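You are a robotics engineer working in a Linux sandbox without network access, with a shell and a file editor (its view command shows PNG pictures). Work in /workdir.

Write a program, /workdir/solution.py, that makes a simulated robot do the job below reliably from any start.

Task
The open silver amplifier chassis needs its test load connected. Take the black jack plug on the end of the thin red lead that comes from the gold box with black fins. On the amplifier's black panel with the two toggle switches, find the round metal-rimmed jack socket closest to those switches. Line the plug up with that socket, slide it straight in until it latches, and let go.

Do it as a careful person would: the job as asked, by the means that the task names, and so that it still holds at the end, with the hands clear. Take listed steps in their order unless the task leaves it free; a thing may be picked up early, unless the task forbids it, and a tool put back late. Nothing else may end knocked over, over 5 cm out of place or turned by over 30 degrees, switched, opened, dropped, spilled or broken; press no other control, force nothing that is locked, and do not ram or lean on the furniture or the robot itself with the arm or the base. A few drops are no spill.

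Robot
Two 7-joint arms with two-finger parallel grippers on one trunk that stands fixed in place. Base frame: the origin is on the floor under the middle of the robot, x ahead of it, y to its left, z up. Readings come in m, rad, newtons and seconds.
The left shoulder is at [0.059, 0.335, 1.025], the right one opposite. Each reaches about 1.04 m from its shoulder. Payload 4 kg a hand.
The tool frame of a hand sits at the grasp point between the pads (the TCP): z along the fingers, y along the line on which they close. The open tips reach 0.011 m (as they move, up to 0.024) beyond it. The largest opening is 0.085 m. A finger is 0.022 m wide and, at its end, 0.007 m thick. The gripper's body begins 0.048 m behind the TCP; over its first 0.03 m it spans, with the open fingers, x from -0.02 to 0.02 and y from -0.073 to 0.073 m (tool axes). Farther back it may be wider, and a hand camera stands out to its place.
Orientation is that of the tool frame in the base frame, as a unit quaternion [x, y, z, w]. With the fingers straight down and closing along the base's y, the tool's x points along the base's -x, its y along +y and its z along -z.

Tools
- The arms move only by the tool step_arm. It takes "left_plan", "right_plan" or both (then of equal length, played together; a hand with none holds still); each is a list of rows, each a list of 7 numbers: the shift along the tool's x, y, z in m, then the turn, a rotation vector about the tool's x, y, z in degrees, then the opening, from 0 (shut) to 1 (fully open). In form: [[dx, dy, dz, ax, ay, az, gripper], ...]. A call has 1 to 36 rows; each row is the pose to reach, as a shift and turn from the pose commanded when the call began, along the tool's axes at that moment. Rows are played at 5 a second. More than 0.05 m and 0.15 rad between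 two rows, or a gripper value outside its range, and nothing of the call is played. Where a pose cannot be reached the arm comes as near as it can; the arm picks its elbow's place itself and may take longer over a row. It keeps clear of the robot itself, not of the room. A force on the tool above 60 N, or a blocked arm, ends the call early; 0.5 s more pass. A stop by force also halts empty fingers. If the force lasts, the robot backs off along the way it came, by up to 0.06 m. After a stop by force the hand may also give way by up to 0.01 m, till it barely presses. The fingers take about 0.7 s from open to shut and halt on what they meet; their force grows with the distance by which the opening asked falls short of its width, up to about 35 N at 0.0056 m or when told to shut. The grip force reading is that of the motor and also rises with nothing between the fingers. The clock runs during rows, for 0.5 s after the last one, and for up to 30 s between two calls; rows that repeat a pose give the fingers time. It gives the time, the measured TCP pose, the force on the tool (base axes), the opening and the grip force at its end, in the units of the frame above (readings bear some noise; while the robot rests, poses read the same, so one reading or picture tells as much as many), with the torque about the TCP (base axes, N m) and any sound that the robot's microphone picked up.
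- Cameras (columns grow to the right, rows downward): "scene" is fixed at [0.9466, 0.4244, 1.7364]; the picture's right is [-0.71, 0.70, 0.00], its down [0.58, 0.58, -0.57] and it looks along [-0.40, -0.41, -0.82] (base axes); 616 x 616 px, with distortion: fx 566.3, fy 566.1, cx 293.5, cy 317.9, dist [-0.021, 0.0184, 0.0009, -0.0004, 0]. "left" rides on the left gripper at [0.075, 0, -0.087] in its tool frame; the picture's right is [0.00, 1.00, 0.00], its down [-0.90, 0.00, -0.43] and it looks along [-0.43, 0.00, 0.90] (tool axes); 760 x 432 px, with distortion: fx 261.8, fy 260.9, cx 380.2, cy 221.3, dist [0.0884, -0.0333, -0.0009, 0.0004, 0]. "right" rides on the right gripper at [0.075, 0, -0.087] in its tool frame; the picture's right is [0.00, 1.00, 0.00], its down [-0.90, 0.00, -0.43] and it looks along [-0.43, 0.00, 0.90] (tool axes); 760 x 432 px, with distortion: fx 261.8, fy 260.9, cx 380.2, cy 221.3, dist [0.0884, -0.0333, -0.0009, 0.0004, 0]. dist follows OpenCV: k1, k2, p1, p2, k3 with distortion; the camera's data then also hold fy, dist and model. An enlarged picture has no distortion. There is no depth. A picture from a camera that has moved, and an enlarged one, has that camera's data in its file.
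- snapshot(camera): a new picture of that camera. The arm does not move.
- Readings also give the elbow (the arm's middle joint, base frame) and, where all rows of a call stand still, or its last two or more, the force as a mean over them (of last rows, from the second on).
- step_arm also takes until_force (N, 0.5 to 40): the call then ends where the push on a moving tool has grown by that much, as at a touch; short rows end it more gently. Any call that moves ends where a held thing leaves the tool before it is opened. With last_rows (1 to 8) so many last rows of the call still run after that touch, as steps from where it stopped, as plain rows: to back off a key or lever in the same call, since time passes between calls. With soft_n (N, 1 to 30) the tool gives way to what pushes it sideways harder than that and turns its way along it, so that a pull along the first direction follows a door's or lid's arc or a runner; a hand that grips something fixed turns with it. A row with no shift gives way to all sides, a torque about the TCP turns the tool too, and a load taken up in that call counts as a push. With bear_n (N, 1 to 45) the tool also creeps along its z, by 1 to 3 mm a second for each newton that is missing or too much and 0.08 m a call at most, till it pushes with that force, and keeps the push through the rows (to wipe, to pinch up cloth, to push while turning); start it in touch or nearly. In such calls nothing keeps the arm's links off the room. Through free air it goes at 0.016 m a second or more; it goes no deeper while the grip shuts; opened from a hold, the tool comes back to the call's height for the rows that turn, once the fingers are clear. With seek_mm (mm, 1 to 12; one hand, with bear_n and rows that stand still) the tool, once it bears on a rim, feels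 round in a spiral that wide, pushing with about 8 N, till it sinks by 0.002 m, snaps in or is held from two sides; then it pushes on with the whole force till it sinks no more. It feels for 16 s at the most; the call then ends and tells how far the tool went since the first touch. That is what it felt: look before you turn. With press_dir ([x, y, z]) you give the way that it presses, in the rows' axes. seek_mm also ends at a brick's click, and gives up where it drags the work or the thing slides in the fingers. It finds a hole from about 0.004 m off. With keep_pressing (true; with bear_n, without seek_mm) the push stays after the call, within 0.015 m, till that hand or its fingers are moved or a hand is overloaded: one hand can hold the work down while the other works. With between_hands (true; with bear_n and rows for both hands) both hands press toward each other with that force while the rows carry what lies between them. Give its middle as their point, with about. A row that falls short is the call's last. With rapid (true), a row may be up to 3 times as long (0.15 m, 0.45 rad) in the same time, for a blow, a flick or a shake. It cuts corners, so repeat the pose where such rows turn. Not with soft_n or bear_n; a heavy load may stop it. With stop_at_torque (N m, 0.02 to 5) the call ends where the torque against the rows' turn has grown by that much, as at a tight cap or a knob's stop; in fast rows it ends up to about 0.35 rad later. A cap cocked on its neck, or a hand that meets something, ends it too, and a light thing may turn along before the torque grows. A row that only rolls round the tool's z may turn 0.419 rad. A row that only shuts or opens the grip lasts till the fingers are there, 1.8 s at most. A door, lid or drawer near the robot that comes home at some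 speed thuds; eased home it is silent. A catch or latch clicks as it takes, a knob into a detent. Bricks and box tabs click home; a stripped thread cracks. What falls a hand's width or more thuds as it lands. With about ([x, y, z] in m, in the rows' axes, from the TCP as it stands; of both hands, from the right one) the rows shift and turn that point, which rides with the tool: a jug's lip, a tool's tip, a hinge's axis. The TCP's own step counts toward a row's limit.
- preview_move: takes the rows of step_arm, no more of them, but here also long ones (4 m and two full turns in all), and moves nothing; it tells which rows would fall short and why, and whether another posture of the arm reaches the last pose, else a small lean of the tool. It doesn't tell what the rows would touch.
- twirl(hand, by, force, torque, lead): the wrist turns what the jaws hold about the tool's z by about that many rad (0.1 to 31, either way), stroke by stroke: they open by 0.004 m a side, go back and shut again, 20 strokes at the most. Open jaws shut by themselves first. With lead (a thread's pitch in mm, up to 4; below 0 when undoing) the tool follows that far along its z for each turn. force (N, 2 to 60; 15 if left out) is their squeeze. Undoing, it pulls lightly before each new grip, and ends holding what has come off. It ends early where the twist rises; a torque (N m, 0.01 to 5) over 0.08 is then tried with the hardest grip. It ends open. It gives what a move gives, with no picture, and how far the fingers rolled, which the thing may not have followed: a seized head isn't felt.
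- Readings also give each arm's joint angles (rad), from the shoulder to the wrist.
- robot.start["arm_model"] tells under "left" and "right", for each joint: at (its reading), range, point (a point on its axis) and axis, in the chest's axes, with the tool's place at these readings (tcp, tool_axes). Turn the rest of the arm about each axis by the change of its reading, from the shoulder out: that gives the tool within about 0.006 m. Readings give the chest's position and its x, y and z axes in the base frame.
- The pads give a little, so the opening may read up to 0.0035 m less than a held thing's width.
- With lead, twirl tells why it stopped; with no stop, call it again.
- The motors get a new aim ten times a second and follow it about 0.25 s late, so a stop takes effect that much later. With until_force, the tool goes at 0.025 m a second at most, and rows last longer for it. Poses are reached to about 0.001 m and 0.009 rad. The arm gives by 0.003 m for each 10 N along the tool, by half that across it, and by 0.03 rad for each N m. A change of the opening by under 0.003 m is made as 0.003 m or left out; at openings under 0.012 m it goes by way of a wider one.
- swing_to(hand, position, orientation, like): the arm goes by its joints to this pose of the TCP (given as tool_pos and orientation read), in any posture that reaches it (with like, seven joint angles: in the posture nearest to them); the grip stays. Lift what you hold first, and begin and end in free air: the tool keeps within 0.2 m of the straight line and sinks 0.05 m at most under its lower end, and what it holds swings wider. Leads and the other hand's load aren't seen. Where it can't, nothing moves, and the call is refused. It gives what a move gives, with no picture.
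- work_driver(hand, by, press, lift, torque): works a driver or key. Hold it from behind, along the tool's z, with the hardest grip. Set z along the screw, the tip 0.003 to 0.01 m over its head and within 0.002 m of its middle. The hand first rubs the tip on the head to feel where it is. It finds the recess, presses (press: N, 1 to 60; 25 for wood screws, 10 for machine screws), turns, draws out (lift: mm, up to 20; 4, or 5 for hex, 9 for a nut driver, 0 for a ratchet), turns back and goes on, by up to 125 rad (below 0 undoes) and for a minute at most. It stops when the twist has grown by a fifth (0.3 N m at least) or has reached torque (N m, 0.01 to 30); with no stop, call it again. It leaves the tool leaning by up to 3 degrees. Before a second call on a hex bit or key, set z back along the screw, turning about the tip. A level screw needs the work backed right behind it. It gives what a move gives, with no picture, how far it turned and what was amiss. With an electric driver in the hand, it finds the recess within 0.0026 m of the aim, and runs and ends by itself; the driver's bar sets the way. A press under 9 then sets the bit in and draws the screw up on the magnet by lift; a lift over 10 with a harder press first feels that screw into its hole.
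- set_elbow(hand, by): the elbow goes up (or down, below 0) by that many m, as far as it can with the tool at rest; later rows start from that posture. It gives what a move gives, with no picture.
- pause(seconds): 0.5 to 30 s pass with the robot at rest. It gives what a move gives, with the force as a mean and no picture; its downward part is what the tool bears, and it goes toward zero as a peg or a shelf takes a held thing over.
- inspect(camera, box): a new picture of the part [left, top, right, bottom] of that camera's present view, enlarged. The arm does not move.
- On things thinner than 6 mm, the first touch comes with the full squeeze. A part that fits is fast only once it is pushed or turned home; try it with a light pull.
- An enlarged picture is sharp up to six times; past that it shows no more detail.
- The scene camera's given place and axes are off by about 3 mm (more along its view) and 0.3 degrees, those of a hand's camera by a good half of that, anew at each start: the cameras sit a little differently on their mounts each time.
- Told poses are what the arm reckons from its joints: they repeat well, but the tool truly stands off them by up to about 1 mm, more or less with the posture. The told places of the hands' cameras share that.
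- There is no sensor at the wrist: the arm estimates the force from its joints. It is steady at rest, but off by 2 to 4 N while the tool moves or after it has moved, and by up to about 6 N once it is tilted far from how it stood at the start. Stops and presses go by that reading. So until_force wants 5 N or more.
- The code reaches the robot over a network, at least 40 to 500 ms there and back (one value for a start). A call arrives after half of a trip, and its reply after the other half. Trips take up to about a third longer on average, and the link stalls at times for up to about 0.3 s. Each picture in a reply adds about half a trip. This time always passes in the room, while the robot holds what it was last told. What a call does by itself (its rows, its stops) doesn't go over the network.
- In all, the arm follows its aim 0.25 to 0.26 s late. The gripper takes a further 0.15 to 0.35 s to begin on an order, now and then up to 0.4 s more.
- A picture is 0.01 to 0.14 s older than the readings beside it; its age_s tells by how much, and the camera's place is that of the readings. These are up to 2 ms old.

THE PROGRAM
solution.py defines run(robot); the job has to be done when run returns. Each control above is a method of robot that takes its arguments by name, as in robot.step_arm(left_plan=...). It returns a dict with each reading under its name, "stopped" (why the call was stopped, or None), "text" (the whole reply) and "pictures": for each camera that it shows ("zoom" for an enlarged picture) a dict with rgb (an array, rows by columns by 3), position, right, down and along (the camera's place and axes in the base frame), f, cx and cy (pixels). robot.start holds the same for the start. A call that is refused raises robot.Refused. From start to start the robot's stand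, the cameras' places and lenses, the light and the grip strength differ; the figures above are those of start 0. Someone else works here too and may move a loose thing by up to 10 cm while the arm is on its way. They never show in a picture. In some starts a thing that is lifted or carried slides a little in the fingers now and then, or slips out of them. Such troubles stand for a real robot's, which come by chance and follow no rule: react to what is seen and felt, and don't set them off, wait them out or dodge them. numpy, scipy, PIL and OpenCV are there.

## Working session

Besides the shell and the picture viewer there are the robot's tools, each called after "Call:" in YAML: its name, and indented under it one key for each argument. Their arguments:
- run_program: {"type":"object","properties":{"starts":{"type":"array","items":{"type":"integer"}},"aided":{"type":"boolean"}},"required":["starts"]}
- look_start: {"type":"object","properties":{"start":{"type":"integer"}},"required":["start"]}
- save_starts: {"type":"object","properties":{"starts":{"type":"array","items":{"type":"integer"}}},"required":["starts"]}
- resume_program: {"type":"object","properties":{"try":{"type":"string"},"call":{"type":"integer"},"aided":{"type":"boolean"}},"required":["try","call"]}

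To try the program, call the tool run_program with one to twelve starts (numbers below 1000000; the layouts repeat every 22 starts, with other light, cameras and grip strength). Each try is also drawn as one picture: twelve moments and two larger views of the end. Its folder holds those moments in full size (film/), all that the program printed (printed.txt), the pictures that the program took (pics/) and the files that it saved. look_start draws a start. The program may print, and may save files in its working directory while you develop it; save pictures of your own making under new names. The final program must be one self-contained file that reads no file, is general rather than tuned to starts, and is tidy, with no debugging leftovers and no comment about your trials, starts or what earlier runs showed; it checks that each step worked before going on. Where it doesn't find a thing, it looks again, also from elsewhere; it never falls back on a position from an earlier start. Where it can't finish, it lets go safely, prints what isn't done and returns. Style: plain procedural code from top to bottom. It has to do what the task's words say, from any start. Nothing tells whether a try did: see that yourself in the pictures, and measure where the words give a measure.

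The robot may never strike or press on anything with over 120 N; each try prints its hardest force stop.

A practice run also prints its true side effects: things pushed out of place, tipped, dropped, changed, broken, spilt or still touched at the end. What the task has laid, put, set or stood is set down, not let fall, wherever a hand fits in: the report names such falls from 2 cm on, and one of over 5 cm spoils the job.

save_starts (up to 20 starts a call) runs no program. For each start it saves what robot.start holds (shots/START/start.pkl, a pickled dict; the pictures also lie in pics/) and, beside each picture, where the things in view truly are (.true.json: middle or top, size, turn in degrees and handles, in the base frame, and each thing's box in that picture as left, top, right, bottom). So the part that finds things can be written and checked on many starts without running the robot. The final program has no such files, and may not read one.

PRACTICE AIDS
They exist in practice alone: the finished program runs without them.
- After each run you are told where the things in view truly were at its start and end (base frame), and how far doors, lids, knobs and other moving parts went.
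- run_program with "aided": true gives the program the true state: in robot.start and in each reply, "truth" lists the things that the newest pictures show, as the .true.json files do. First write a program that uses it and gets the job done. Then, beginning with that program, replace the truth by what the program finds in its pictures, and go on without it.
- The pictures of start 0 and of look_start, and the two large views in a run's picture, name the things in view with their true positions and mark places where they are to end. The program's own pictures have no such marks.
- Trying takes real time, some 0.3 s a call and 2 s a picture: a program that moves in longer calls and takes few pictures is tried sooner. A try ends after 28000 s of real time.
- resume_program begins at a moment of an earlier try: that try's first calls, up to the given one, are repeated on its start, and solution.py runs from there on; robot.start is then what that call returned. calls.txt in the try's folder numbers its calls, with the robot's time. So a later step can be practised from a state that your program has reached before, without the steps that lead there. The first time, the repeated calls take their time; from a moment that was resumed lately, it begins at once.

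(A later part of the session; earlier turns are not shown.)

Call:
run_program:
  starts: [40001,51112,62225,73338,84451,95564,106677,217781,328894,439907,550013,661126]

```text
start 40001: the program ran to its end; ended at 114 s after 83 calls; force stops 0; side effects: none; picture: runs/039_start40001/film.png
truly, at the start (base frame, m): speaker plug middle [0.628, 0.38, 0.752], turned -177.0 degrees; internal speaker jack middle [0.714, -0.324, 0.896], turned -91.0 degrees; speaker lead middle [0.674, 0.235, 0.748]
truly, at the end (base frame, m): speaker plug middle [0.694, -0.324, 0.896], turned -91.0 degrees; internal speaker jack middle [0.715, -0.324, 0.896], turned -91.0 degrees; amplifier standby switch middle [0.689, -0.284, 0.892], turned to 18.0 degrees (shut -18.0, open 18.0); amplifier power switch middle [0.69, -0.257, 0.886], turned to -18.0 degrees (shut -18.0, open 18.0); fuse cap middle [0.695, -0.2, 0.896], turned -91.0 degrees; valve shield middle [0.731, -0.408, 0.836], turned -91.0 degrees; valve shield middle [0.733, -0.318, 0.836], turned -91.0 degrees; power valve middle [0.735, -0.233, 0.831], turned -91.0 degrees; valve shield middle [0.729, -0.494, 0.836], turned -91.0 degrees; valve shield middle [0.732, -0.363, 0.836], turned -91.0 degrees; amplifier chassis middle [0.787, -0.331, 0.858], turned -91.0 degrees; valve shield middle [0.728, -0.541, 0.836], turned -91.0 degrees; power valve middle [0.737, -0.163, 0.831], turned -91.0 degrees; valve shield middle [0.726, -0.586, 0.836], turned -91.0 degrees; rectifier valve middle [0.739, -0.097, 0.833], turned -91.0 degrees; treble knob middle [0.881, -0.365, 0.89], turned to -50.0 degrees (shut -140.0, open 140.0)
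truly, parts that move: amplifier standby switch turns from -18 (shut) to 18 (open) degrees: 18 at the start, 18 to 18 on the way, 18 at the end; amplifier power switch turns from -18 (shut) to 18 (open) degrees: -18 at the start, -18 to -18 on the way, -18 at the end; bass knob turns from -140 (shut) to 140 (open) degrees: -50 at the start, -50 to -50 on the way, -50 at the end; reverb knob turns from -140 (shut) to 140 (open) degrees: -50 at the start, -50 to -50 on the way, -50 at the end; treble knob turns from -140 (shut) to 140 (open) degrees: -50 at the start, -50 to -50 on the way, -50 at the end; right power valve retainer turns from 0 (shut) to 14 (open) degrees: -0 at the start, -0 to -0 on the way, -0 at the end; left power valve retainer turns from 0 (shut) to 14 (open) degrees: -0 at the start, -0 to -0 on the way, -0 at the end; rectifier retainer turns from 0 (shut) to 14 (open) degrees: -0 at the start, -0 to -0 on the way, -0 at the end
The plug is latched in the socket next to the switches.

start 51112: the program ran to its end; ended at 140 s after 83 calls; force stops 0; side effects: none; picture: runs/039_start51112/film.png
truly, at the start (base frame, m): speaker plug middle [0.628, 0.43, 0.752], turned -177.0 degrees; internal speaker jack middle [0.714, -0.274, 0.896], turned -91.0 degrees; fuse cap middle [0.694, -0.15, 0.896], turned -91.0 degrees
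truly, at the end (base frame, m): speaker plug middle [0.694, -0.274, 0.896], turned -90.0 degrees; internal speaker jack middle [0.715, -0.274, 0.896], turned -91.0 degrees; amplifier standby switch middle [0.689, -0.234, 0.892], turned to 18.0 degrees (shut -18.0, open 18.0); amplifier power switch middle [0.69, -0.207, 0.886], turned to -18.0 degrees (shut -18.0, open 18.0); fuse cap middle [0.696, -0.15, 0.896], turned -91.0 degrees; valve shield middle [0.733, -0.267, 0.836], turned -91.0 degrees; valve shield middle [0.731, -0.358, 0.836], turned -91.0 degrees; power valve middle [0.736, -0.183, 0.831], turned -91.0 degrees; valve shield middle [0.729, -0.444, 0.836], turned -91.0 degrees; valve shield middle [0.732, -0.313, 0.836], turned -91.0 degrees; amplifier chassis middle [0.788, -0.281, 0.858], turned -91.0 degrees; valve shield middle [0.728, -0.49, 0.836], turned -91.0 degrees; power valve middle [0.737, -0.113, 0.831], turned -91.0 degrees; valve shield middle [0.726, -0.536, 0.836], turned -91.0 degrees; rectifier valve middle [0.739, -0.047, 0.833], turned -91.0 degrees; treble knob middle [0.881, -0.314, 0.89], turned to -50.0 degrees (shut -140.0, open 140.0)
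truly, parts that move: amplifier standby switch turns from -18 (shut) to 18 (open) degrees: 18 at the start, 18 to 18 on the way, 18 at the end; amplifier power switch turns from -18 (shut) to 18 (open) degrees: -18 at the start, -18 to -18 on the way, -18 at the end; bass knob turns from -140 (shut) to 140 (open) degrees: -50 at the start, -50 to -50 on the way, -50 at the end; treble knob turns from -140 (shut) to 140 (open) degrees: -50 at the start, -50 to -50 on the way, -50 at the end; reverb knob turns from -140 (shut) to 140 (open) degrees: -50 at the start, -50 to -50 on the way, -50 at the end; right power valve retainer turns from 0 (shut) to 14 (open) degrees: -0 at the start, -0 to -0 on the way, -0 at the end; left power valve retainer turns from 0 (shut) to 14 (open) degrees: -0 at the start, -0 to -0 on the way, -0 at the end; rectifier retainer turns from 0 (shut) to 14 (open) degrees: -0 at the start, -0 to -0 on the way, -0 at the end
The plug is latched in the socket next to the switches.

start 62225: the program ran to its end; ended at 114 s after 84 calls; force stops 0; side effects: none; picture: runs/039_start62225/film.png
truly, at the start (base frame, m): speaker plug middle [0.628, 0.43, 0.752], turned -177.0 degrees; internal speaker jack middle [0.714, -0.274, 0.896], turned -91.0 degrees; fuse cap middle [0.694, -0.15, 0.896], turned -91.0 degrees; amplifier power switch middle [0.689, -0.207, 0.886], turned to -18.0 degrees (shut -18.0, open 18.0); amplifier standby switch middle [0.688, -0.234, 0.892], turned to 18.0 degrees (shut -18.0, open 18.0)
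truly, at the end (base frame, m): speaker plug middle [0.695, -0.274, 0.896], turned -89.0 degrees; internal speaker jack middle [0.715, -0.274, 0.896], turned -91.0 degrees; amplifier standby switch middle [0.69, -0.234, 0.892], turned to 18.0 degrees (shut -18.0, open 18.0); amplifier power switch middle [0.69, -0.207, 0.886], turned to -18.0 degrees (shut -18.0, open 18.0); fuse cap middle [0.696, -0.15, 0.896], turned -91.0 degrees; valve shield middle [0.734, -0.268, 0.836], turned -91.0 degrees; valve shield middle [0.731, -0.358, 0.836], turned -91.0 degrees; power valve middle [0.736, -0.183, 0.831], turned -91.0 degrees; valve shield middle [0.729, -0.444, 0.836], turned -91.0 degrees; valve shield middle [0.732, -0.313, 0.836], turned -91.0 degrees; amplifier chassis middle [0.788, -0.281, 0.858], turned -91.0 degrees; valve shield middle [0.728, -0.491, 0.836], turned -91.0 degrees; power valve middle [0.738, -0.113, 0.831], turned -91.0 degrees; valve shield middle [0.727, -0.536, 0.836], turned -91.0 degrees; rectifier valve middle [0.739, -0.047, 0.833], turned -91.0 degrees; bass knob middle [0.883, -0.215, 0.89], turned to -50.0 degrees (shut -140.0, open 140.0)
truly, parts that move: amplifier power switch turns from -18 (shut) to 18 (open) degrees: -18 at the start, -18 to -18 on the way, -18 at the end; amplifier standby switch turns from -18 (shut) to 18 (open) degrees: 18 at the start, 18 to 18 on the way, 18 at the end; bass knob turns from -140 (shut) to 140 (open) degrees: -50 at the start, -50 to -50 on the way, -50 at the end; reverb knob turns from -140 (shut) to 140 (open) degrees: -50 at the start, -50 to -50 on the way, -50 at the end; right power valve retainer turns from 0 (shut) to 14 (open) degrees: -0 at the start, -0 to -0 on the way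, -0 at the end; left power valve retainer turns from 0 (shut) to 14 (open) degrees: -0 at the start, -0 to -0 on the way, -0 at the end; rectifier retainer turns from 0 (shut) to 14 (open) degrees: -0 at the start, -0 to -0 on the way, -0 at the end
The plug is latched in the socket next to the switches.

start 73338: the program ran to its end; ended at 118 s after 83 calls; force stops 0; side effects: none; picture: runs/039_start73338/film.png
truly, at the start (base frame, m): speaker plug middle [0.628, 0.33, 0.752], turned -177.0 degrees; internal speaker jack middle [0.714, -0.374, 0.896], turned -91.0 degrees; speaker lead middle [0.674, 0.185, 0.748]
truly, at the end (base frame, m): speaker plug middle [0.694, -0.374, 0.896], turned -91.0 degrees; internal speaker jack middle [0.715, -0.374, 0.896], turned -91.0 degrees; amplifier standby switch middle [0.689, -0.334, 0.892], turned to 18.0 degrees (shut -18.0, open 18.0); amplifier power switch middle [0.69, -0.307, 0.886], turned to -18.0 degrees (shut -18.0, open 18.0); fuse cap middle [0.695, -0.25, 0.896], turned -91.0 degrees; power valve middle [0.735, -0.283, 0.831], turned -91.0 degrees; valve shield middle [0.733, -0.367, 0.836], turned -91.0 degrees; valve shield middle [0.731, -0.458, 0.836], turned -91.0 degrees; power valve middle [0.737, -0.213, 0.831], turned -91.0 degrees; valve shield middle [0.729, -0.544, 0.836], turned -91.0 degrees; amplifier chassis middle [0.788, -0.381, 0.858], turned -91.0 degrees; valve shield middle [0.732, -0.413, 0.836], turned -91.0 degrees; valve shield middle [0.728, -0.59, 0.836], turned -91.0 degrees; rectifier valve middle [0.739, -0.147, 0.833], turned -91.0 degrees; valve shield middle [0.727, -0.636, 0.836], turned -91.0 degrees; bass knob middle [0.883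, -0.314, 0.89], turned to -50.0 degrees (shut -140.0, open 140.0)
truly, parts that move: amplifier power switch turns from -18 (shut) to 18 (open) degrees: -18 at the start, -18 to -18 on the way, -18 at the end; amplifier standby switch turns from -18 (shut) to 18 (open) degrees: 18 at the start, 18 to 18 on the way, 18 at the end; reverb knob turns from -140 (shut) to 140 (open) degrees: -50 at the start, -50 to -50 on the way, -50 at the end; bass knob turns from -140 (shut) to 140 (open) degrees: -50 at the start, -50 to -50 on the way, -50 at the end; treble knob turns from -140 (shut) to 140 (open) degrees: -50 at the start, -50 to -50 on the way, -50 at the end; right power valve retainer turns from 0 (shut) to 14 (open) degrees: -0 at the start, -0 to -0 on the way, -0 at the end; left power valve retainer turns from 0 (shut) to 14 (open) degrees: -0 at the start, -0 to -0 on the way, -0 at the end; rectifier retainer turns from 0 (shut) to 14 (open) degrees: -0 at the start, -0 to -0 on the way, -0 at the end
The plug is latched in the socket next to the switches.

start 84451: the program ran to its end; ended at 134 s after 83 calls; force stops 0; side effects: none; picture: runs/039_start84451/film.png
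truly, at the start (base frame, m): speaker plug middle [0.628, 0.38, 0.752], turned -177.0 degrees; internal speaker jack middle [0.714, -0.324, 0.896], turned -91.0 degrees; fuse cap middle [0.694, -0.2, 0.896], turned -91.0 degrees
truly, at the end (base frame, m): speaker plug middle [0.694, -0.324, 0.896], turned -91.0 degrees; internal speaker jack middle [0.715, -0.324, 0.896], turned -91.0 degrees; amplifier standby switch middle [0.689, -0.284, 0.892], turned to 18.0 degrees (shut -18.0, open 18.0); amplifier power switch middle [0.69, -0.257, 0.886], turned to -18.0 degrees (shut -18.0, open 18.0); fuse cap middle [0.695, -0.2, 0.896], turned -91.0 degrees; valve shield middle [0.733, -0.317, 0.836], turned -91.0 degrees; valve shield middle [0.731, -0.408, 0.836], turned -91.0 degrees; power valve middle [0.735, -0.233, 0.831], turned -91.0 degrees; valve shield middle [0.729, -0.494, 0.836], turned -91.0 degrees; valve shield middle [0.732, -0.363, 0.836], turned -91.0 degrees; amplifier chassis middle [0.787, -0.331, 0.858], turned -91.0 degrees; valve shield middle [0.727, -0.541, 0.836], turned -91.0 degrees; power valve middle [0.737, -0.163, 0.831], turned -91.0 degrees; valve shield middle [0.726, -0.586, 0.836], turned -91.0 degrees; rectifier valve middle [0.739, -0.097, 0.833], turned -91.0 degrees; bass knob middle [0.883, -0.264, 0.89], turned to -50.0 degrees (shut -140.0, open 140.0)
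truly, parts that move: amplifier standby switch turns from -18 (shut) to 18 (open) degrees: 18 at the start, 18 to 18 on the way, 18 at the end; amplifier power switch turns from -18 (shut) to 18 (open) degrees: -18 at the start, -18 to -18 on the way, -18 at the end; bass knob turns from -140 (shut) to 140 (open) degrees: -50 at the start, -50 to -50 on the way, -50 at the end; reverb knob turns from -140 (shut) to 140 (open) degrees: -50 at the start, -50 to -50 on the way, -50 at the end; right power valve retainer turns from 0 (shut) to 14 (open) degrees: -0 at the start, -0 to -0 on the way, -0 at the end; left power valve retainer turns from 0 (shut) to 14 (open) degrees: -0 at the start, -0 to -0 on the way, -0 at the end; rectifier retainer turns from 0 (shut) to 14 (open) degrees: -0 at the start, -0 to -0 on the way, -0 at the end
The plug is latched in the socket next to the switches.

start 95564: the program ran to its end; ended at 130 s after 83 calls; force stops 0; side effects: none; picture: runs/039_start95564/film.png
truly, at the start (base frame, m): speaker plug middle [0.628, 0.38, 0.752], turned -177.0 degrees; internal speaker jack middle [0.714, -0.324, 0.896], turned -91.0 degrees; fuse cap middle [0.694, -0.2, 0.896], turned -91.0 degrees; amplifier power switch middle [0.689, -0.257, 0.886], turned to -18.0 degrees (shut -18.0, open 18.0); amplifier standby switch middle [0.688, -0.284, 0.892], turned to 18.0 degrees (shut -18.0, open 18.0); power valve middle [0.736, -0.163, 0.831], turned -91.0 degrees; power valve middle [0.734, -0.233, 0.831], turned -91.0 degrees; rectifier valve middle [0.737, -0.097, 0.833], turned -91.0 degrees
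truly, at the end (base frame, m): speaker plug middle [0.694, -0.324, 0.896], turned -90.0 degrees; internal speaker jack middle [0.715, -0.324, 0.896], turned -91.0 degrees; amplifier standby switch middle [0.69, -0.284, 0.892], turned to 18.0 degrees (shut -18.0, open 18.0); amplifier power switch middle [0.69, -0.257, 0.886], turned to -18.0 degrees (shut -18.0, open 18.0); fuse cap middle [0.696, -0.2, 0.896], turned -91.0 degrees; valve shield middle [0.733, -0.317, 0.836], turned -91.0 degrees; valve shield middle [0.731, -0.408, 0.836], turned -91.0 degrees; power valve middle [0.736, -0.233, 0.831], turned -91.0 degrees; valve shield middle [0.732, -0.363, 0.836], turned -91.0 degrees; valve shield middle [0.729, -0.494, 0.836], turned -91.0 degrees; amplifier chassis middle [0.788, -0.331, 0.858], turned -91.0 degrees; valve shield middle [0.728, -0.54, 0.836], turned -91.0 degrees; power valve middle [0.737, -0.163, 0.831], turned -91.0 degrees; valve shield middle [0.727, -0.586, 0.836], turned -91.0 degrees; rectifier valve middle [0.739, -0.097, 0.833], turned -91.0 degrees; volume knob middle [0.877, -0.504, 0.89], turned to -140.0 degrees (shut -140.0, open 140.0)
truly, parts that move: amplifier power switch turns from -18 (shut) to 18 (open) degrees: -18 at the start, -18 to -18 on the way, -18 at the end; amplifier standby switch turns from -18 (shut) to 18 (open) degrees: 18 at the start, 18 to 18 on the way, 18 at the end; bass knob turns from -140 (shut) to 140 (open) degrees: -50 at the start, -50 to -50 on the way, -50 at the end; reverb knob turns from -140 (shut) to 140 (open) degrees: -50 at the start, -50 to -50 on the way, -50 at the end; treble knob turns from -140 (shut) to 140 (open) degrees: -50 at the start, -50 to -50 on the way, -50 at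 the end; right power valve retainer turns from 0 (shut) to 14 (open) degrees: -0 at the start, -0 to -0 on the way, -0 at the end; left power valve retainer turns from 0 (shut) to 14 (open) degrees: -0 at the start, -0 to -0 on the way, -0 at the end; rectifier retainer turns from 0 (shut) to 14 (open) degrees: -0 at the start, -0 to -0 on the way, -0 at the end
The plug is latched in the socket next to the switches.

start 106677: the program ran to its end; ended at 117 s after 83 calls; force stops 0; side effects: none; picture: runs/039_start106677/film.png
truly, at the start (base frame, m): speaker plug middle [0.628, 0.38, 0.752], turned -177.0 degrees; internal speaker jack middle [0.714, -0.324, 0.896], turned -91.0 degrees
truly, at the end (base frame, m): speaker plug middle [0.694, -0.324, 0.896], turned -91.0 degrees; internal speaker jack middle [0.715, -0.324, 0.896], turned -91.0 degrees; amplifier standby switch middle [0.689, -0.284, 0.892], turned to 18.0 degrees (shut -18.0, open 18.0); amplifier power switch middle [0.69, -0.257, 0.886], turned to -18.0 degrees (shut -18.0, open 18.0); fuse cap middle [0.695, -0.2, 0.896], turned -91.0 degrees; valve shield middle [0.733, -0.317, 0.836], turned -91.0 degrees; valve shield middle [0.731, -0.408, 0.836], turned -91.0 degrees; power valve middle [0.735, -0.233, 0.831], turned -91.0 degrees; valve shield middle [0.729, -0.494, 0.836], turned -91.0 degrees; valve shield middle [0.732, -0.363, 0.836], turned -91.0 degrees; amplifier chassis middle [0.787, -0.331, 0.858], turned -91.0 degrees; valve shield middle [0.728, -0.54, 0.836], turned -91.0 degrees; power valve middle [0.737, -0.163, 0.831], turned -91.0 degrees; valve shield middle [0.727, -0.586, 0.836], turned -91.0 degrees; rectifier valve middle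 [0.739, -0.097, 0.833], turned -91.0 degrees; treble knob middle [0.881, -0.364, 0.89], turned to -50.0 degrees (shut -140.0, open 140.0)
truly, parts that move: amplifier standby switch turns from -18 (shut) to 18 (open) degrees: 18 at the start, 18 to 18 on the way, 18 at the end; amplifier power switch turns from -18 (shut) to 18 (open) degrees: -18 at the start, -18 to -18 on the way, -18 at the end; bass knob turns from -140 (shut) to 140 (open) degrees: -50 at the start, -50 to -50 on the way, -50 at the end; reverb knob turns from -140 (shut) to 140 (open) degrees: -50 at the start, -50 to -50 on the way, -50 at the end; treble knob turns from -140 (shut) to 140 (open) degrees: -50 at the start, -50 to -50 on the way, -50 at the end; right power valve retainer turns from 0 (shut) to 14 (open) degrees: -0 at the start, -0 to -0 on the way, -0 at the end; left power valve retainer turns from 0 (shut) to 14 (open) degrees: -0 at the start, -0 to -0 on the way, -0 at the end; rectifier retainer turns from 0 (shut) to 14 (open) degrees: -0 at the start, -0 to -0 on the way, -0 at the end
The plug is latched in the socket next to the switches.

start 217781: the program ran to its end; ended at 146 s after 83 calls; force stops 0; side effects: none; picture: runs/039_start217781/film.png
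truly, at the start (base frame, m): speaker plug middle [0.628, 0.43, 0.752], turned -177.0 degrees; internal speaker jack middle [0.714, -0.274, 0.896], turned -91.0 degrees; fuse cap middle [0.694, -0.15, 0.896], turned -91.0 degrees
truly, at the end (base frame, m): speaker plug middle [0.694, -0.274, 0.896], turned -91.0 degrees; internal speaker jack middle [0.715, -0.274, 0.896], turned -91.0 degrees; amplifier standby switch middle [0.689, -0.234, 0.892], turned to 18.0 degrees (shut -18.0, open 18.0); amplifier power switch middle [0.69, -0.207, 0.886], turned to -18.0 degrees (shut -18.0, open 18.0); fuse cap middle [0.696, -0.15, 0.896], turned -91.0 degrees; valve shield middle [0.733, -0.267, 0.836], turned -91.0 degrees; valve shield middle [0.731, -0.358, 0.836], turned -91.0 degrees; power valve middle [0.736, -0.183, 0.831], turned -91.0 degrees; valve shield middle [0.729, -0.444, 0.836], turned -91.0 degrees; valve shield middle [0.732, -0.313, 0.836], turned -91.0 degrees; amplifier chassis middle [0.788, -0.281, 0.858], turned -91.0 degrees; valve shield middle [0.728, -0.49, 0.836], turned -91.0 degrees; power valve middle [0.737, -0.113, 0.831], turned -91.0 degrees; valve shield middle [0.727, -0.536, 0.836], turned -91.0 degrees; rectifier valve middle [0.739, -0.047, 0.833], turned -91.0 degrees; volume knob middle [0.877, -0.454, 0.89], turned to -140.0 degrees (shut -140.0, open 140.0)
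truly, parts that move: amplifier standby switch turns from -18 (shut) to 18 (open) degrees: 18 at the start, 18 to 18 on the way, 18 at the end; amplifier power switch turns from -18 (shut) to 18 (open) degrees: -18 at the start, -18 to -18 on the way, -18 at the end; bass knob turns from -140 (shut) to 140 (open) degrees: -50 at the start, -50 to -50 on the way, -50 at the end; treble knob turns from -140 (shut) to 140 (open) degrees: -50 at the start, -50 to -50 on the way, -50 at the end; reverb knob turns from -140 (shut) to 140 (open) degrees: -50 at the start, -50 to -50 on the way, -50 at the end; volume knob turns from -140 (shut) to 140 (open) degrees: -140 at the start, -140 to -140 on the way, -140 at the end; right power valve retainer turns from 0 (shut) to 14 (open) degrees: -0 at the start, -0 to -0 on the way, -0 at the end; left power valve retainer turns from 0 (shut) to 14 (open) degrees: -0 at the start, -0 to -0 on the way, -0 at the end
The plug is latched in the socket next to the switches.

start 328894: the program ran to its end; ended at 110 s after 83 calls; force stops 0; side effects: none; picture: runs/039_start328894/film.png
truly, at the start (base frame, m): speaker plug middle [0.628, 0.33, 0.752], turned -177.0 degrees; internal speaker jack middle [0.714, -0.374, 0.896], turned -91.0 degrees; speaker lead middle [0.674, 0.185, 0.748]
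truly, at the end (base frame, m): speaker plug middle [0.694, -0.374, 0.896], turned -91.0 degrees; internal speaker jack middle [0.715, -0.374, 0.896], turned -91.0 degrees; amplifier standby switch middle [0.689, -0.334, 0.892], turned to 18.0 degrees (shut -18.0, open 18.0); amplifier power switch middle [0.69, -0.307, 0.886], turned to -18.0 degrees (shut -18.0, open 18.0); fuse cap middle [0.695, -0.25, 0.896], turned -91.0 degrees; power valve middle [0.735, -0.283, 0.831], turned -91.0 degrees; valve shield middle [0.733, -0.368, 0.836], turned -91.0 degrees; valve shield middle [0.731, -0.458, 0.836], turned -91.0 degrees; power valve middle [0.737, -0.213, 0.831], turned -91.0 degrees; valve shield middle [0.729, -0.544, 0.836], turned -91.0 degrees; valve shield middle [0.732, -0.413, 0.836], turned -91.0 degrees; amplifier chassis middle [0.787, -0.381, 0.858], turned -91.0 degrees; valve shield middle [0.728, -0.591, 0.836], turned -91.0 degrees; rectifier valve middle [0.739, -0.147, 0.833], turned -91.0 degrees; valve shield middle [0.726, -0.636, 0.836], turned -91.0 degrees; bass knob middle [0.883, -0.315, 0.89], turned to -50.0 degrees (shut -140.0, open 140.0)
truly, parts that move: amplifier power switch turns from -18 (shut) to 18 (open) degrees: -18 at the start, -18 to -18 on the way, -18 at the end; amplifier standby switch turns from -18 (shut) to 18 (open) degrees: 18 at the start, 18 to 18 on the way, 18 at the end; reverb knob turns from -140 (shut) to 140 (open) degrees: -50 at the start, -50 to -50 on the way, -50 at the end; bass knob turns from -140 (shut) to 140 (open) degrees: -50 at the start, -50 to -50 on the way, -50 at the end; right power valve retainer turns from 0 (shut) to 14 (open) degrees: -0 at the start, -0 to -0 on the way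, -0 at the end; left power valve retainer turns from 0 (shut) to 14 (open) degrees: -0 at the start, -0 to -0 on the way, -0 at the end; rectifier retainer turns from 0 (shut) to 14 (open) degrees: -0 at the start, -0 to -0 on the way, -0 at the end
The plug is latched in the socket next to the switches.

start 439907: the program ran to its end; ended at 119 s after 83 calls; force stops 0; side effects: none; picture: runs/039_start439907/film.png
truly, at the start (base frame, m): speaker plug middle [0.628, 0.38, 0.752], turned -177.0 degrees; internal speaker jack middle [0.714, -0.324, 0.896], turned -91.0 degrees; fuse cap middle [0.694, -0.2, 0.896], turned -91.0 degrees; amplifier power switch middle [0.689, -0.257, 0.886], turned to -18.0 degrees (shut -18.0, open 18.0); amplifier standby switch middle [0.688, -0.284, 0.892], turned to 18.0 degrees (shut -18.0, open 18.0); power valve middle [0.736, -0.163, 0.831], turned -91.0 degrees; power valve middle [0.734, -0.233, 0.831], turned -91.0 degrees; rectifier valve middle [0.737, -0.097, 0.833], turned -91.0 degrees; valve shield middle [0.732, -0.317, 0.836], turned -91.0 degrees; valve shield middle [0.731, -0.363, 0.836], turned -91.0 degrees; amplifier chassis middle [0.786, -0.331, 0.858], turned -91.0 degrees
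truly, at the end (base frame, m): speaker plug middle [0.694, -0.324, 0.896], turned -91.0 degrees; internal speaker jack middle [0.715, -0.324, 0.896], turned -91.0 degrees; amplifier standby switch middle [0.689, -0.284, 0.892], turned to 18.0 degrees (shut -18.0, open 18.0); amplifier power switch middle [0.69, -0.257, 0.886], turned to -18.0 degrees (shut -18.0, open 18.0); fuse cap middle [0.695, -0.2, 0.896], turned -91.0 degrees; valve shield middle [0.733, -0.317, 0.836], turned -91.0 degrees; valve shield middle [0.731, -0.408, 0.836], turned -91.0 degrees; power valve middle [0.735, -0.233, 0.831], turned -91.0 degrees; valve shield middle [0.729, -0.494, 0.836], turned -91.0 degrees; valve shield middle [0.732, -0.363, 0.836], turned -91.0 degrees; amplifier chassis middle [0.787, -0.331, 0.858], turned -91.0 degrees; valve shield middle [0.728, -0.54, 0.836], turned -91.0 degrees; power valve middle [0.737, -0.163, 0.831], turned -91.0 degrees; valve shield middle [0.726, -0.586, 0.836], turned -91.0 degrees; rectifier valve middle [0.739, -0.097, 0.833], turned -91.0 degrees; volume knob middle [0.877, -0.504, 0.89], turned to -140.0 degrees (shut -140.0, open 140.0)
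truly, parts that move: amplifier power switch turns from -18 (shut) to 18 (open) degrees: -18 at the start, -18 to -18 on the way, -18 at the end; amplifier standby switch turns from -18 (shut) to 18 (open) degrees: 18 at the start, 18 to 18 on the way, 18 at the end; bass knob turns from -140 (shut) to 140 (open) degrees: -50 at the start, -50 to -50 on the way, -50 at the end; reverb knob turns from -140 (shut) to 140 (open) degrees: -50 at the start, -50 to -50 on the way, -50 at the end; treble knob turns from -140 (shut) to 140 (open) degrees: -50 at the start, -50 to -50 on the way, -50 at the end; right power valve retainer turns from 0 (shut) to 14 (open) degrees: -0 at the start, -0 to -0 on the way, -0 at the end; left power valve retainer turns from 0 (shut) to 14 (open) degrees: -0 at the start, -0 to -0 on the way, -0 at the end; rectifier retainer turns from 0 (shut) to 14 (open) degrees: -0 at the start, -0 to -0 on the way, -0 at the end
The plug is latched in the socket next to the switches.

start 550013: the program ran to its end; ended at 110 s after 83 calls; force stops 0; side effects: none; picture: runs/039_start550013/film.png
truly, at the start (base frame, m): speaker plug middle [0.628, 0.38, 0.752], turned -177.0 degrees; internal speaker jack middle [0.714, -0.324, 0.896], turned -91.0 degrees; fuse cap middle [0.694, -0.2, 0.896], turned -91.0 degrees; amplifier power switch middle [0.689, -0.257, 0.886], turned to -18.0 degrees (shut -18.0, open 18.0)
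truly, at the end (base frame, m): speaker plug middle [0.694, -0.324, 0.896], turned -91.0 degrees; internal speaker jack middle [0.715, -0.324, 0.896], turned -91.0 degrees; amplifier standby switch middle [0.689, -0.284, 0.892], turned to 18.0 degrees (shut -18.0, open 18.0); amplifier power switch middle [0.69, -0.257, 0.886], turned to -18.0 degrees (shut -18.0, open 18.0); fuse cap middle [0.695, -0.2, 0.896], turned -91.0 degrees; valve shield middle [0.733, -0.317, 0.836], turned -91.0 degrees; power valve middle [0.735, -0.233, 0.831], turned -91.0 degrees; valve shield middle [0.731, -0.408, 0.836], turned -91.0 degrees; valve shield middle [0.729, -0.494, 0.836], turned -91.0 degrees; valve shield middle [0.732, -0.363, 0.836], turned -91.0 degrees; amplifier chassis middle [0.787, -0.331, 0.858], turned -91.0 degrees; power valve middle [0.737, -0.163, 0.831], turned -91.0 degrees; valve shield middle [0.728, -0.541, 0.836], turned -91.0 degrees; valve shield middle [0.726, -0.586, 0.836], turned -91.0 degrees; rectifier valve middle [0.739, -0.097, 0.833], turned -91.0 degrees; volume knob middle [0.877, -0.504, 0.89], turned to -140.0 degrees (shut -140.0, open 140.0)
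truly, parts that move: amplifier power switch turns from -18 (shut) to 18 (open) degrees: -18 at the start, -18 to -18 on the way, -18 at the end; amplifier standby switch turns from -18 (shut) to 18 (open) degrees: 18 at the start, 18 to 18 on the way, 18 at the end; bass knob turns from -140 (shut) to 140 (open) degrees: -50 at the start, -50 to -50 on the way, -50 at the end; reverb knob turns from -140 (shut) to 140 (open) degrees: -50 at the start, -50 to -50 on the way, -50 at the end; treble knob turns from -140 (shut) to 140 (open) degrees: -50 at the start, -50 to -50 on the way, -50 at the end; right power valve retainer turns from 0 (shut) to 14 (open) degrees: -0 at the start, -0 to -0 on the way, -0 at the end; left power valve retainer turns from 0 (shut) to 14 (open) degrees: -0 at the start, -0 to -0 on the way, -0 at the end; rectifier retainer turns from 0 (shut) to 14 (open) degrees: -0 at the start, -0 to -0 on the way, -0 at the end
The plug is latched in the socket next to the switches.

start 661126: the program ran to its end; ended at 132 s after 83 calls; force stops 0; side effects: none; picture: runs/039_start661126/film.png
truly, at the start (base frame, m): speaker plug middle [0.628, 0.33, 0.752], turned -177.0 degrees; internal speaker jack middle [0.714, -0.374, 0.896], turned -91.0 degrees
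truly, at the end (base frame, m): speaker plug middle [0.694, -0.374, 0.896], turned -91.0 degrees; internal speaker jack middle [0.715, -0.374, 0.896], turned -91.0 degrees; amplifier standby switch middle [0.689, -0.334, 0.892], turned to 18.0 degrees (shut -18.0, open 18.0); amplifier power switch middle [0.69, -0.307, 0.886], turned to -18.0 degrees (shut -18.0, open 18.0); fuse cap middle [0.696, -0.25, 0.896], turned -91.0 degrees; power valve middle [0.736, -0.283, 0.831], turned -91.0 degrees; valve shield middle [0.733, -0.368, 0.836], turned -91.0 degrees; power valve middle [0.737, -0.213, 0.831], turned -91.0 degrees; valve shield middle [0.731, -0.458, 0.836], turned -91.0 degrees; valve shield middle [0.732, -0.413, 0.836], turned -91.0 degrees; amplifier chassis middle [0.788, -0.381, 0.858], turned -91.0 degrees; valve shield middle [0.729, -0.544, 0.836], turned -91.0 degrees; valve shield middle [0.728, -0.591, 0.836], turned -91.0 degrees; rectifier valve middle [0.739, -0.147, 0.833], turned -91.0 degrees; valve shield middle [0.726, -0.636, 0.836], turned -91.0 degrees; reverb knob middle [0.886, -0.215, 0.89], turned to -50.0 degrees (shut -140.0, open 140.0)
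truly, parts that move: amplifier power switch turns from -18 (shut) to 18 (open) degrees: -18 at the start, -18 to -18 on the way, -18 at the end; amplifier standby switch turns from -18 (shut) to 18 (open) degrees: 18 at the start, 18 to 18 on the way, 18 at the end; reverb knob turns from -140 (shut) to 140 (open) degrees: -50 at the start, -50 to -50 on the way, -50 at the end; right power valve retainer turns from 0 (shut) to 14 (open) degrees: -0 at the start, -0 to -0 on the way, -0 at the end; left power valve retainer turns from 0 (shut) to 14 (open) degrees: -0 at the start, -0 to -0 on the way, -0 at the end; rectifier retainer turns from 0 (shut) to 14 (open) degrees: -0 at the start, -0 to -0 on the way, -0 at the end
The plug is latched in the socket next to the switches.
```

```bash
cd /workdir && diff solution.py runs/039_start661126/solution.py && echo "solution.py is the file that was tried"; python3 - <<'EOF'
import glob
from PIL import Image, ImageDraw
ds=sorted(glob.glob('/workdir/runs/039_*'))
m=Image.new('RGB',(4*380,3*300))
for k,d in enumerate(ds):
    im=Image.open(sorted(glob.glob(d+'/pics/*_zoom.png'))[-1]).convert('RGB')
    w,h=im.size
    im=im.crop((w//2-190,h//2-150,w//2+190,h//2+150))
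    ImageDraw.Draw(im).text((4,4),d.split('_')[-1],fill=(255,0,0))
    m.paste(im,(k%4*380,k//4*300))
m.save('/workdir/pics/final_ends.png')
EOF
```

```text
solution.py is the file that was tried
```

View /workdir/pics/final_ends.png

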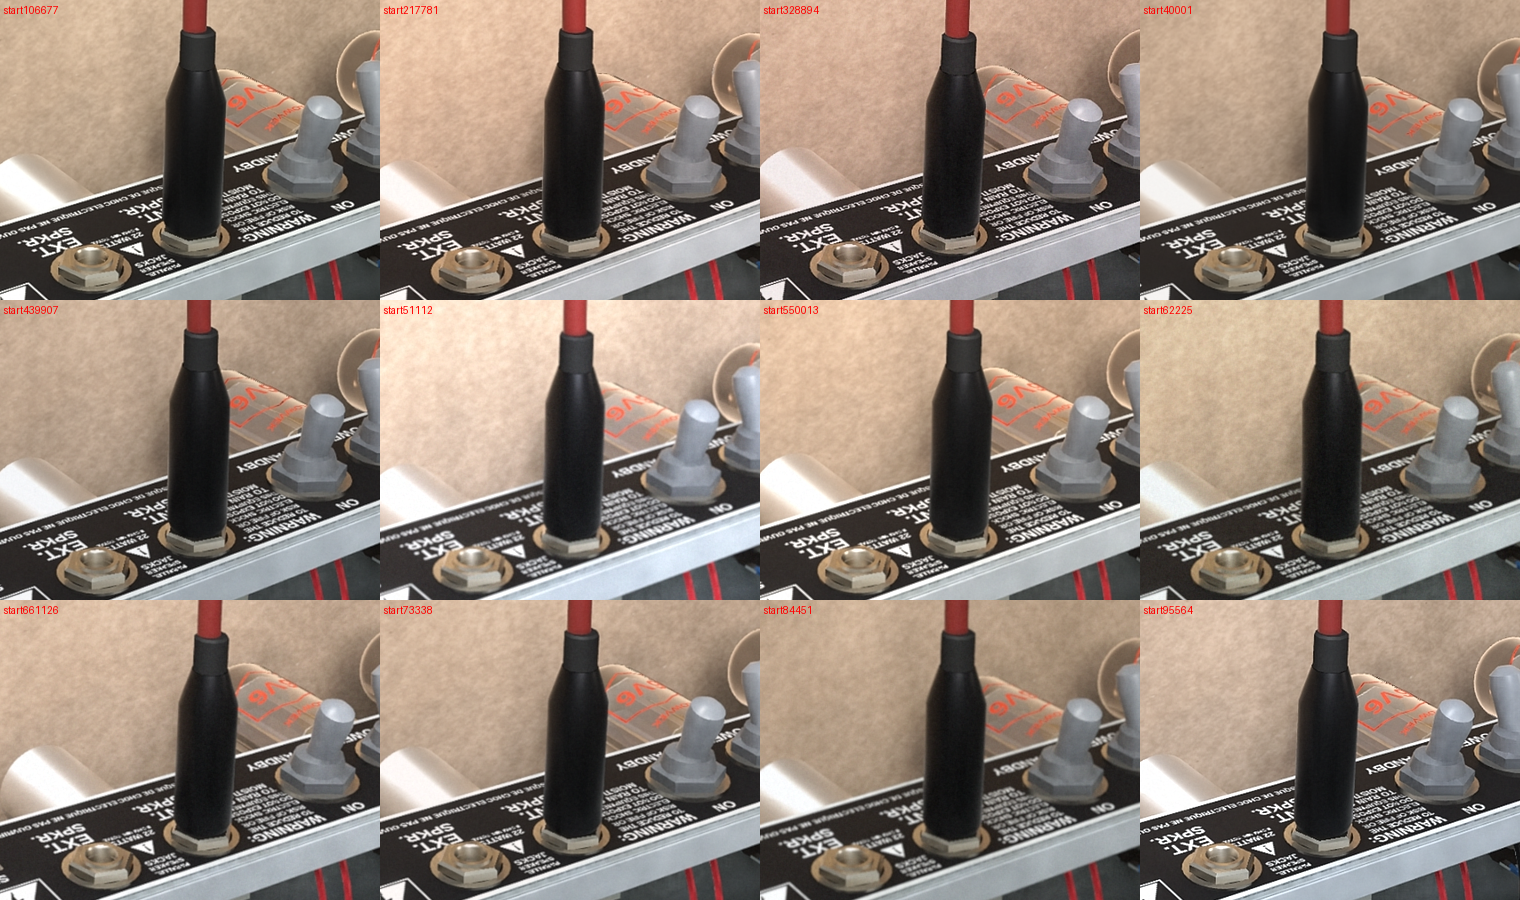

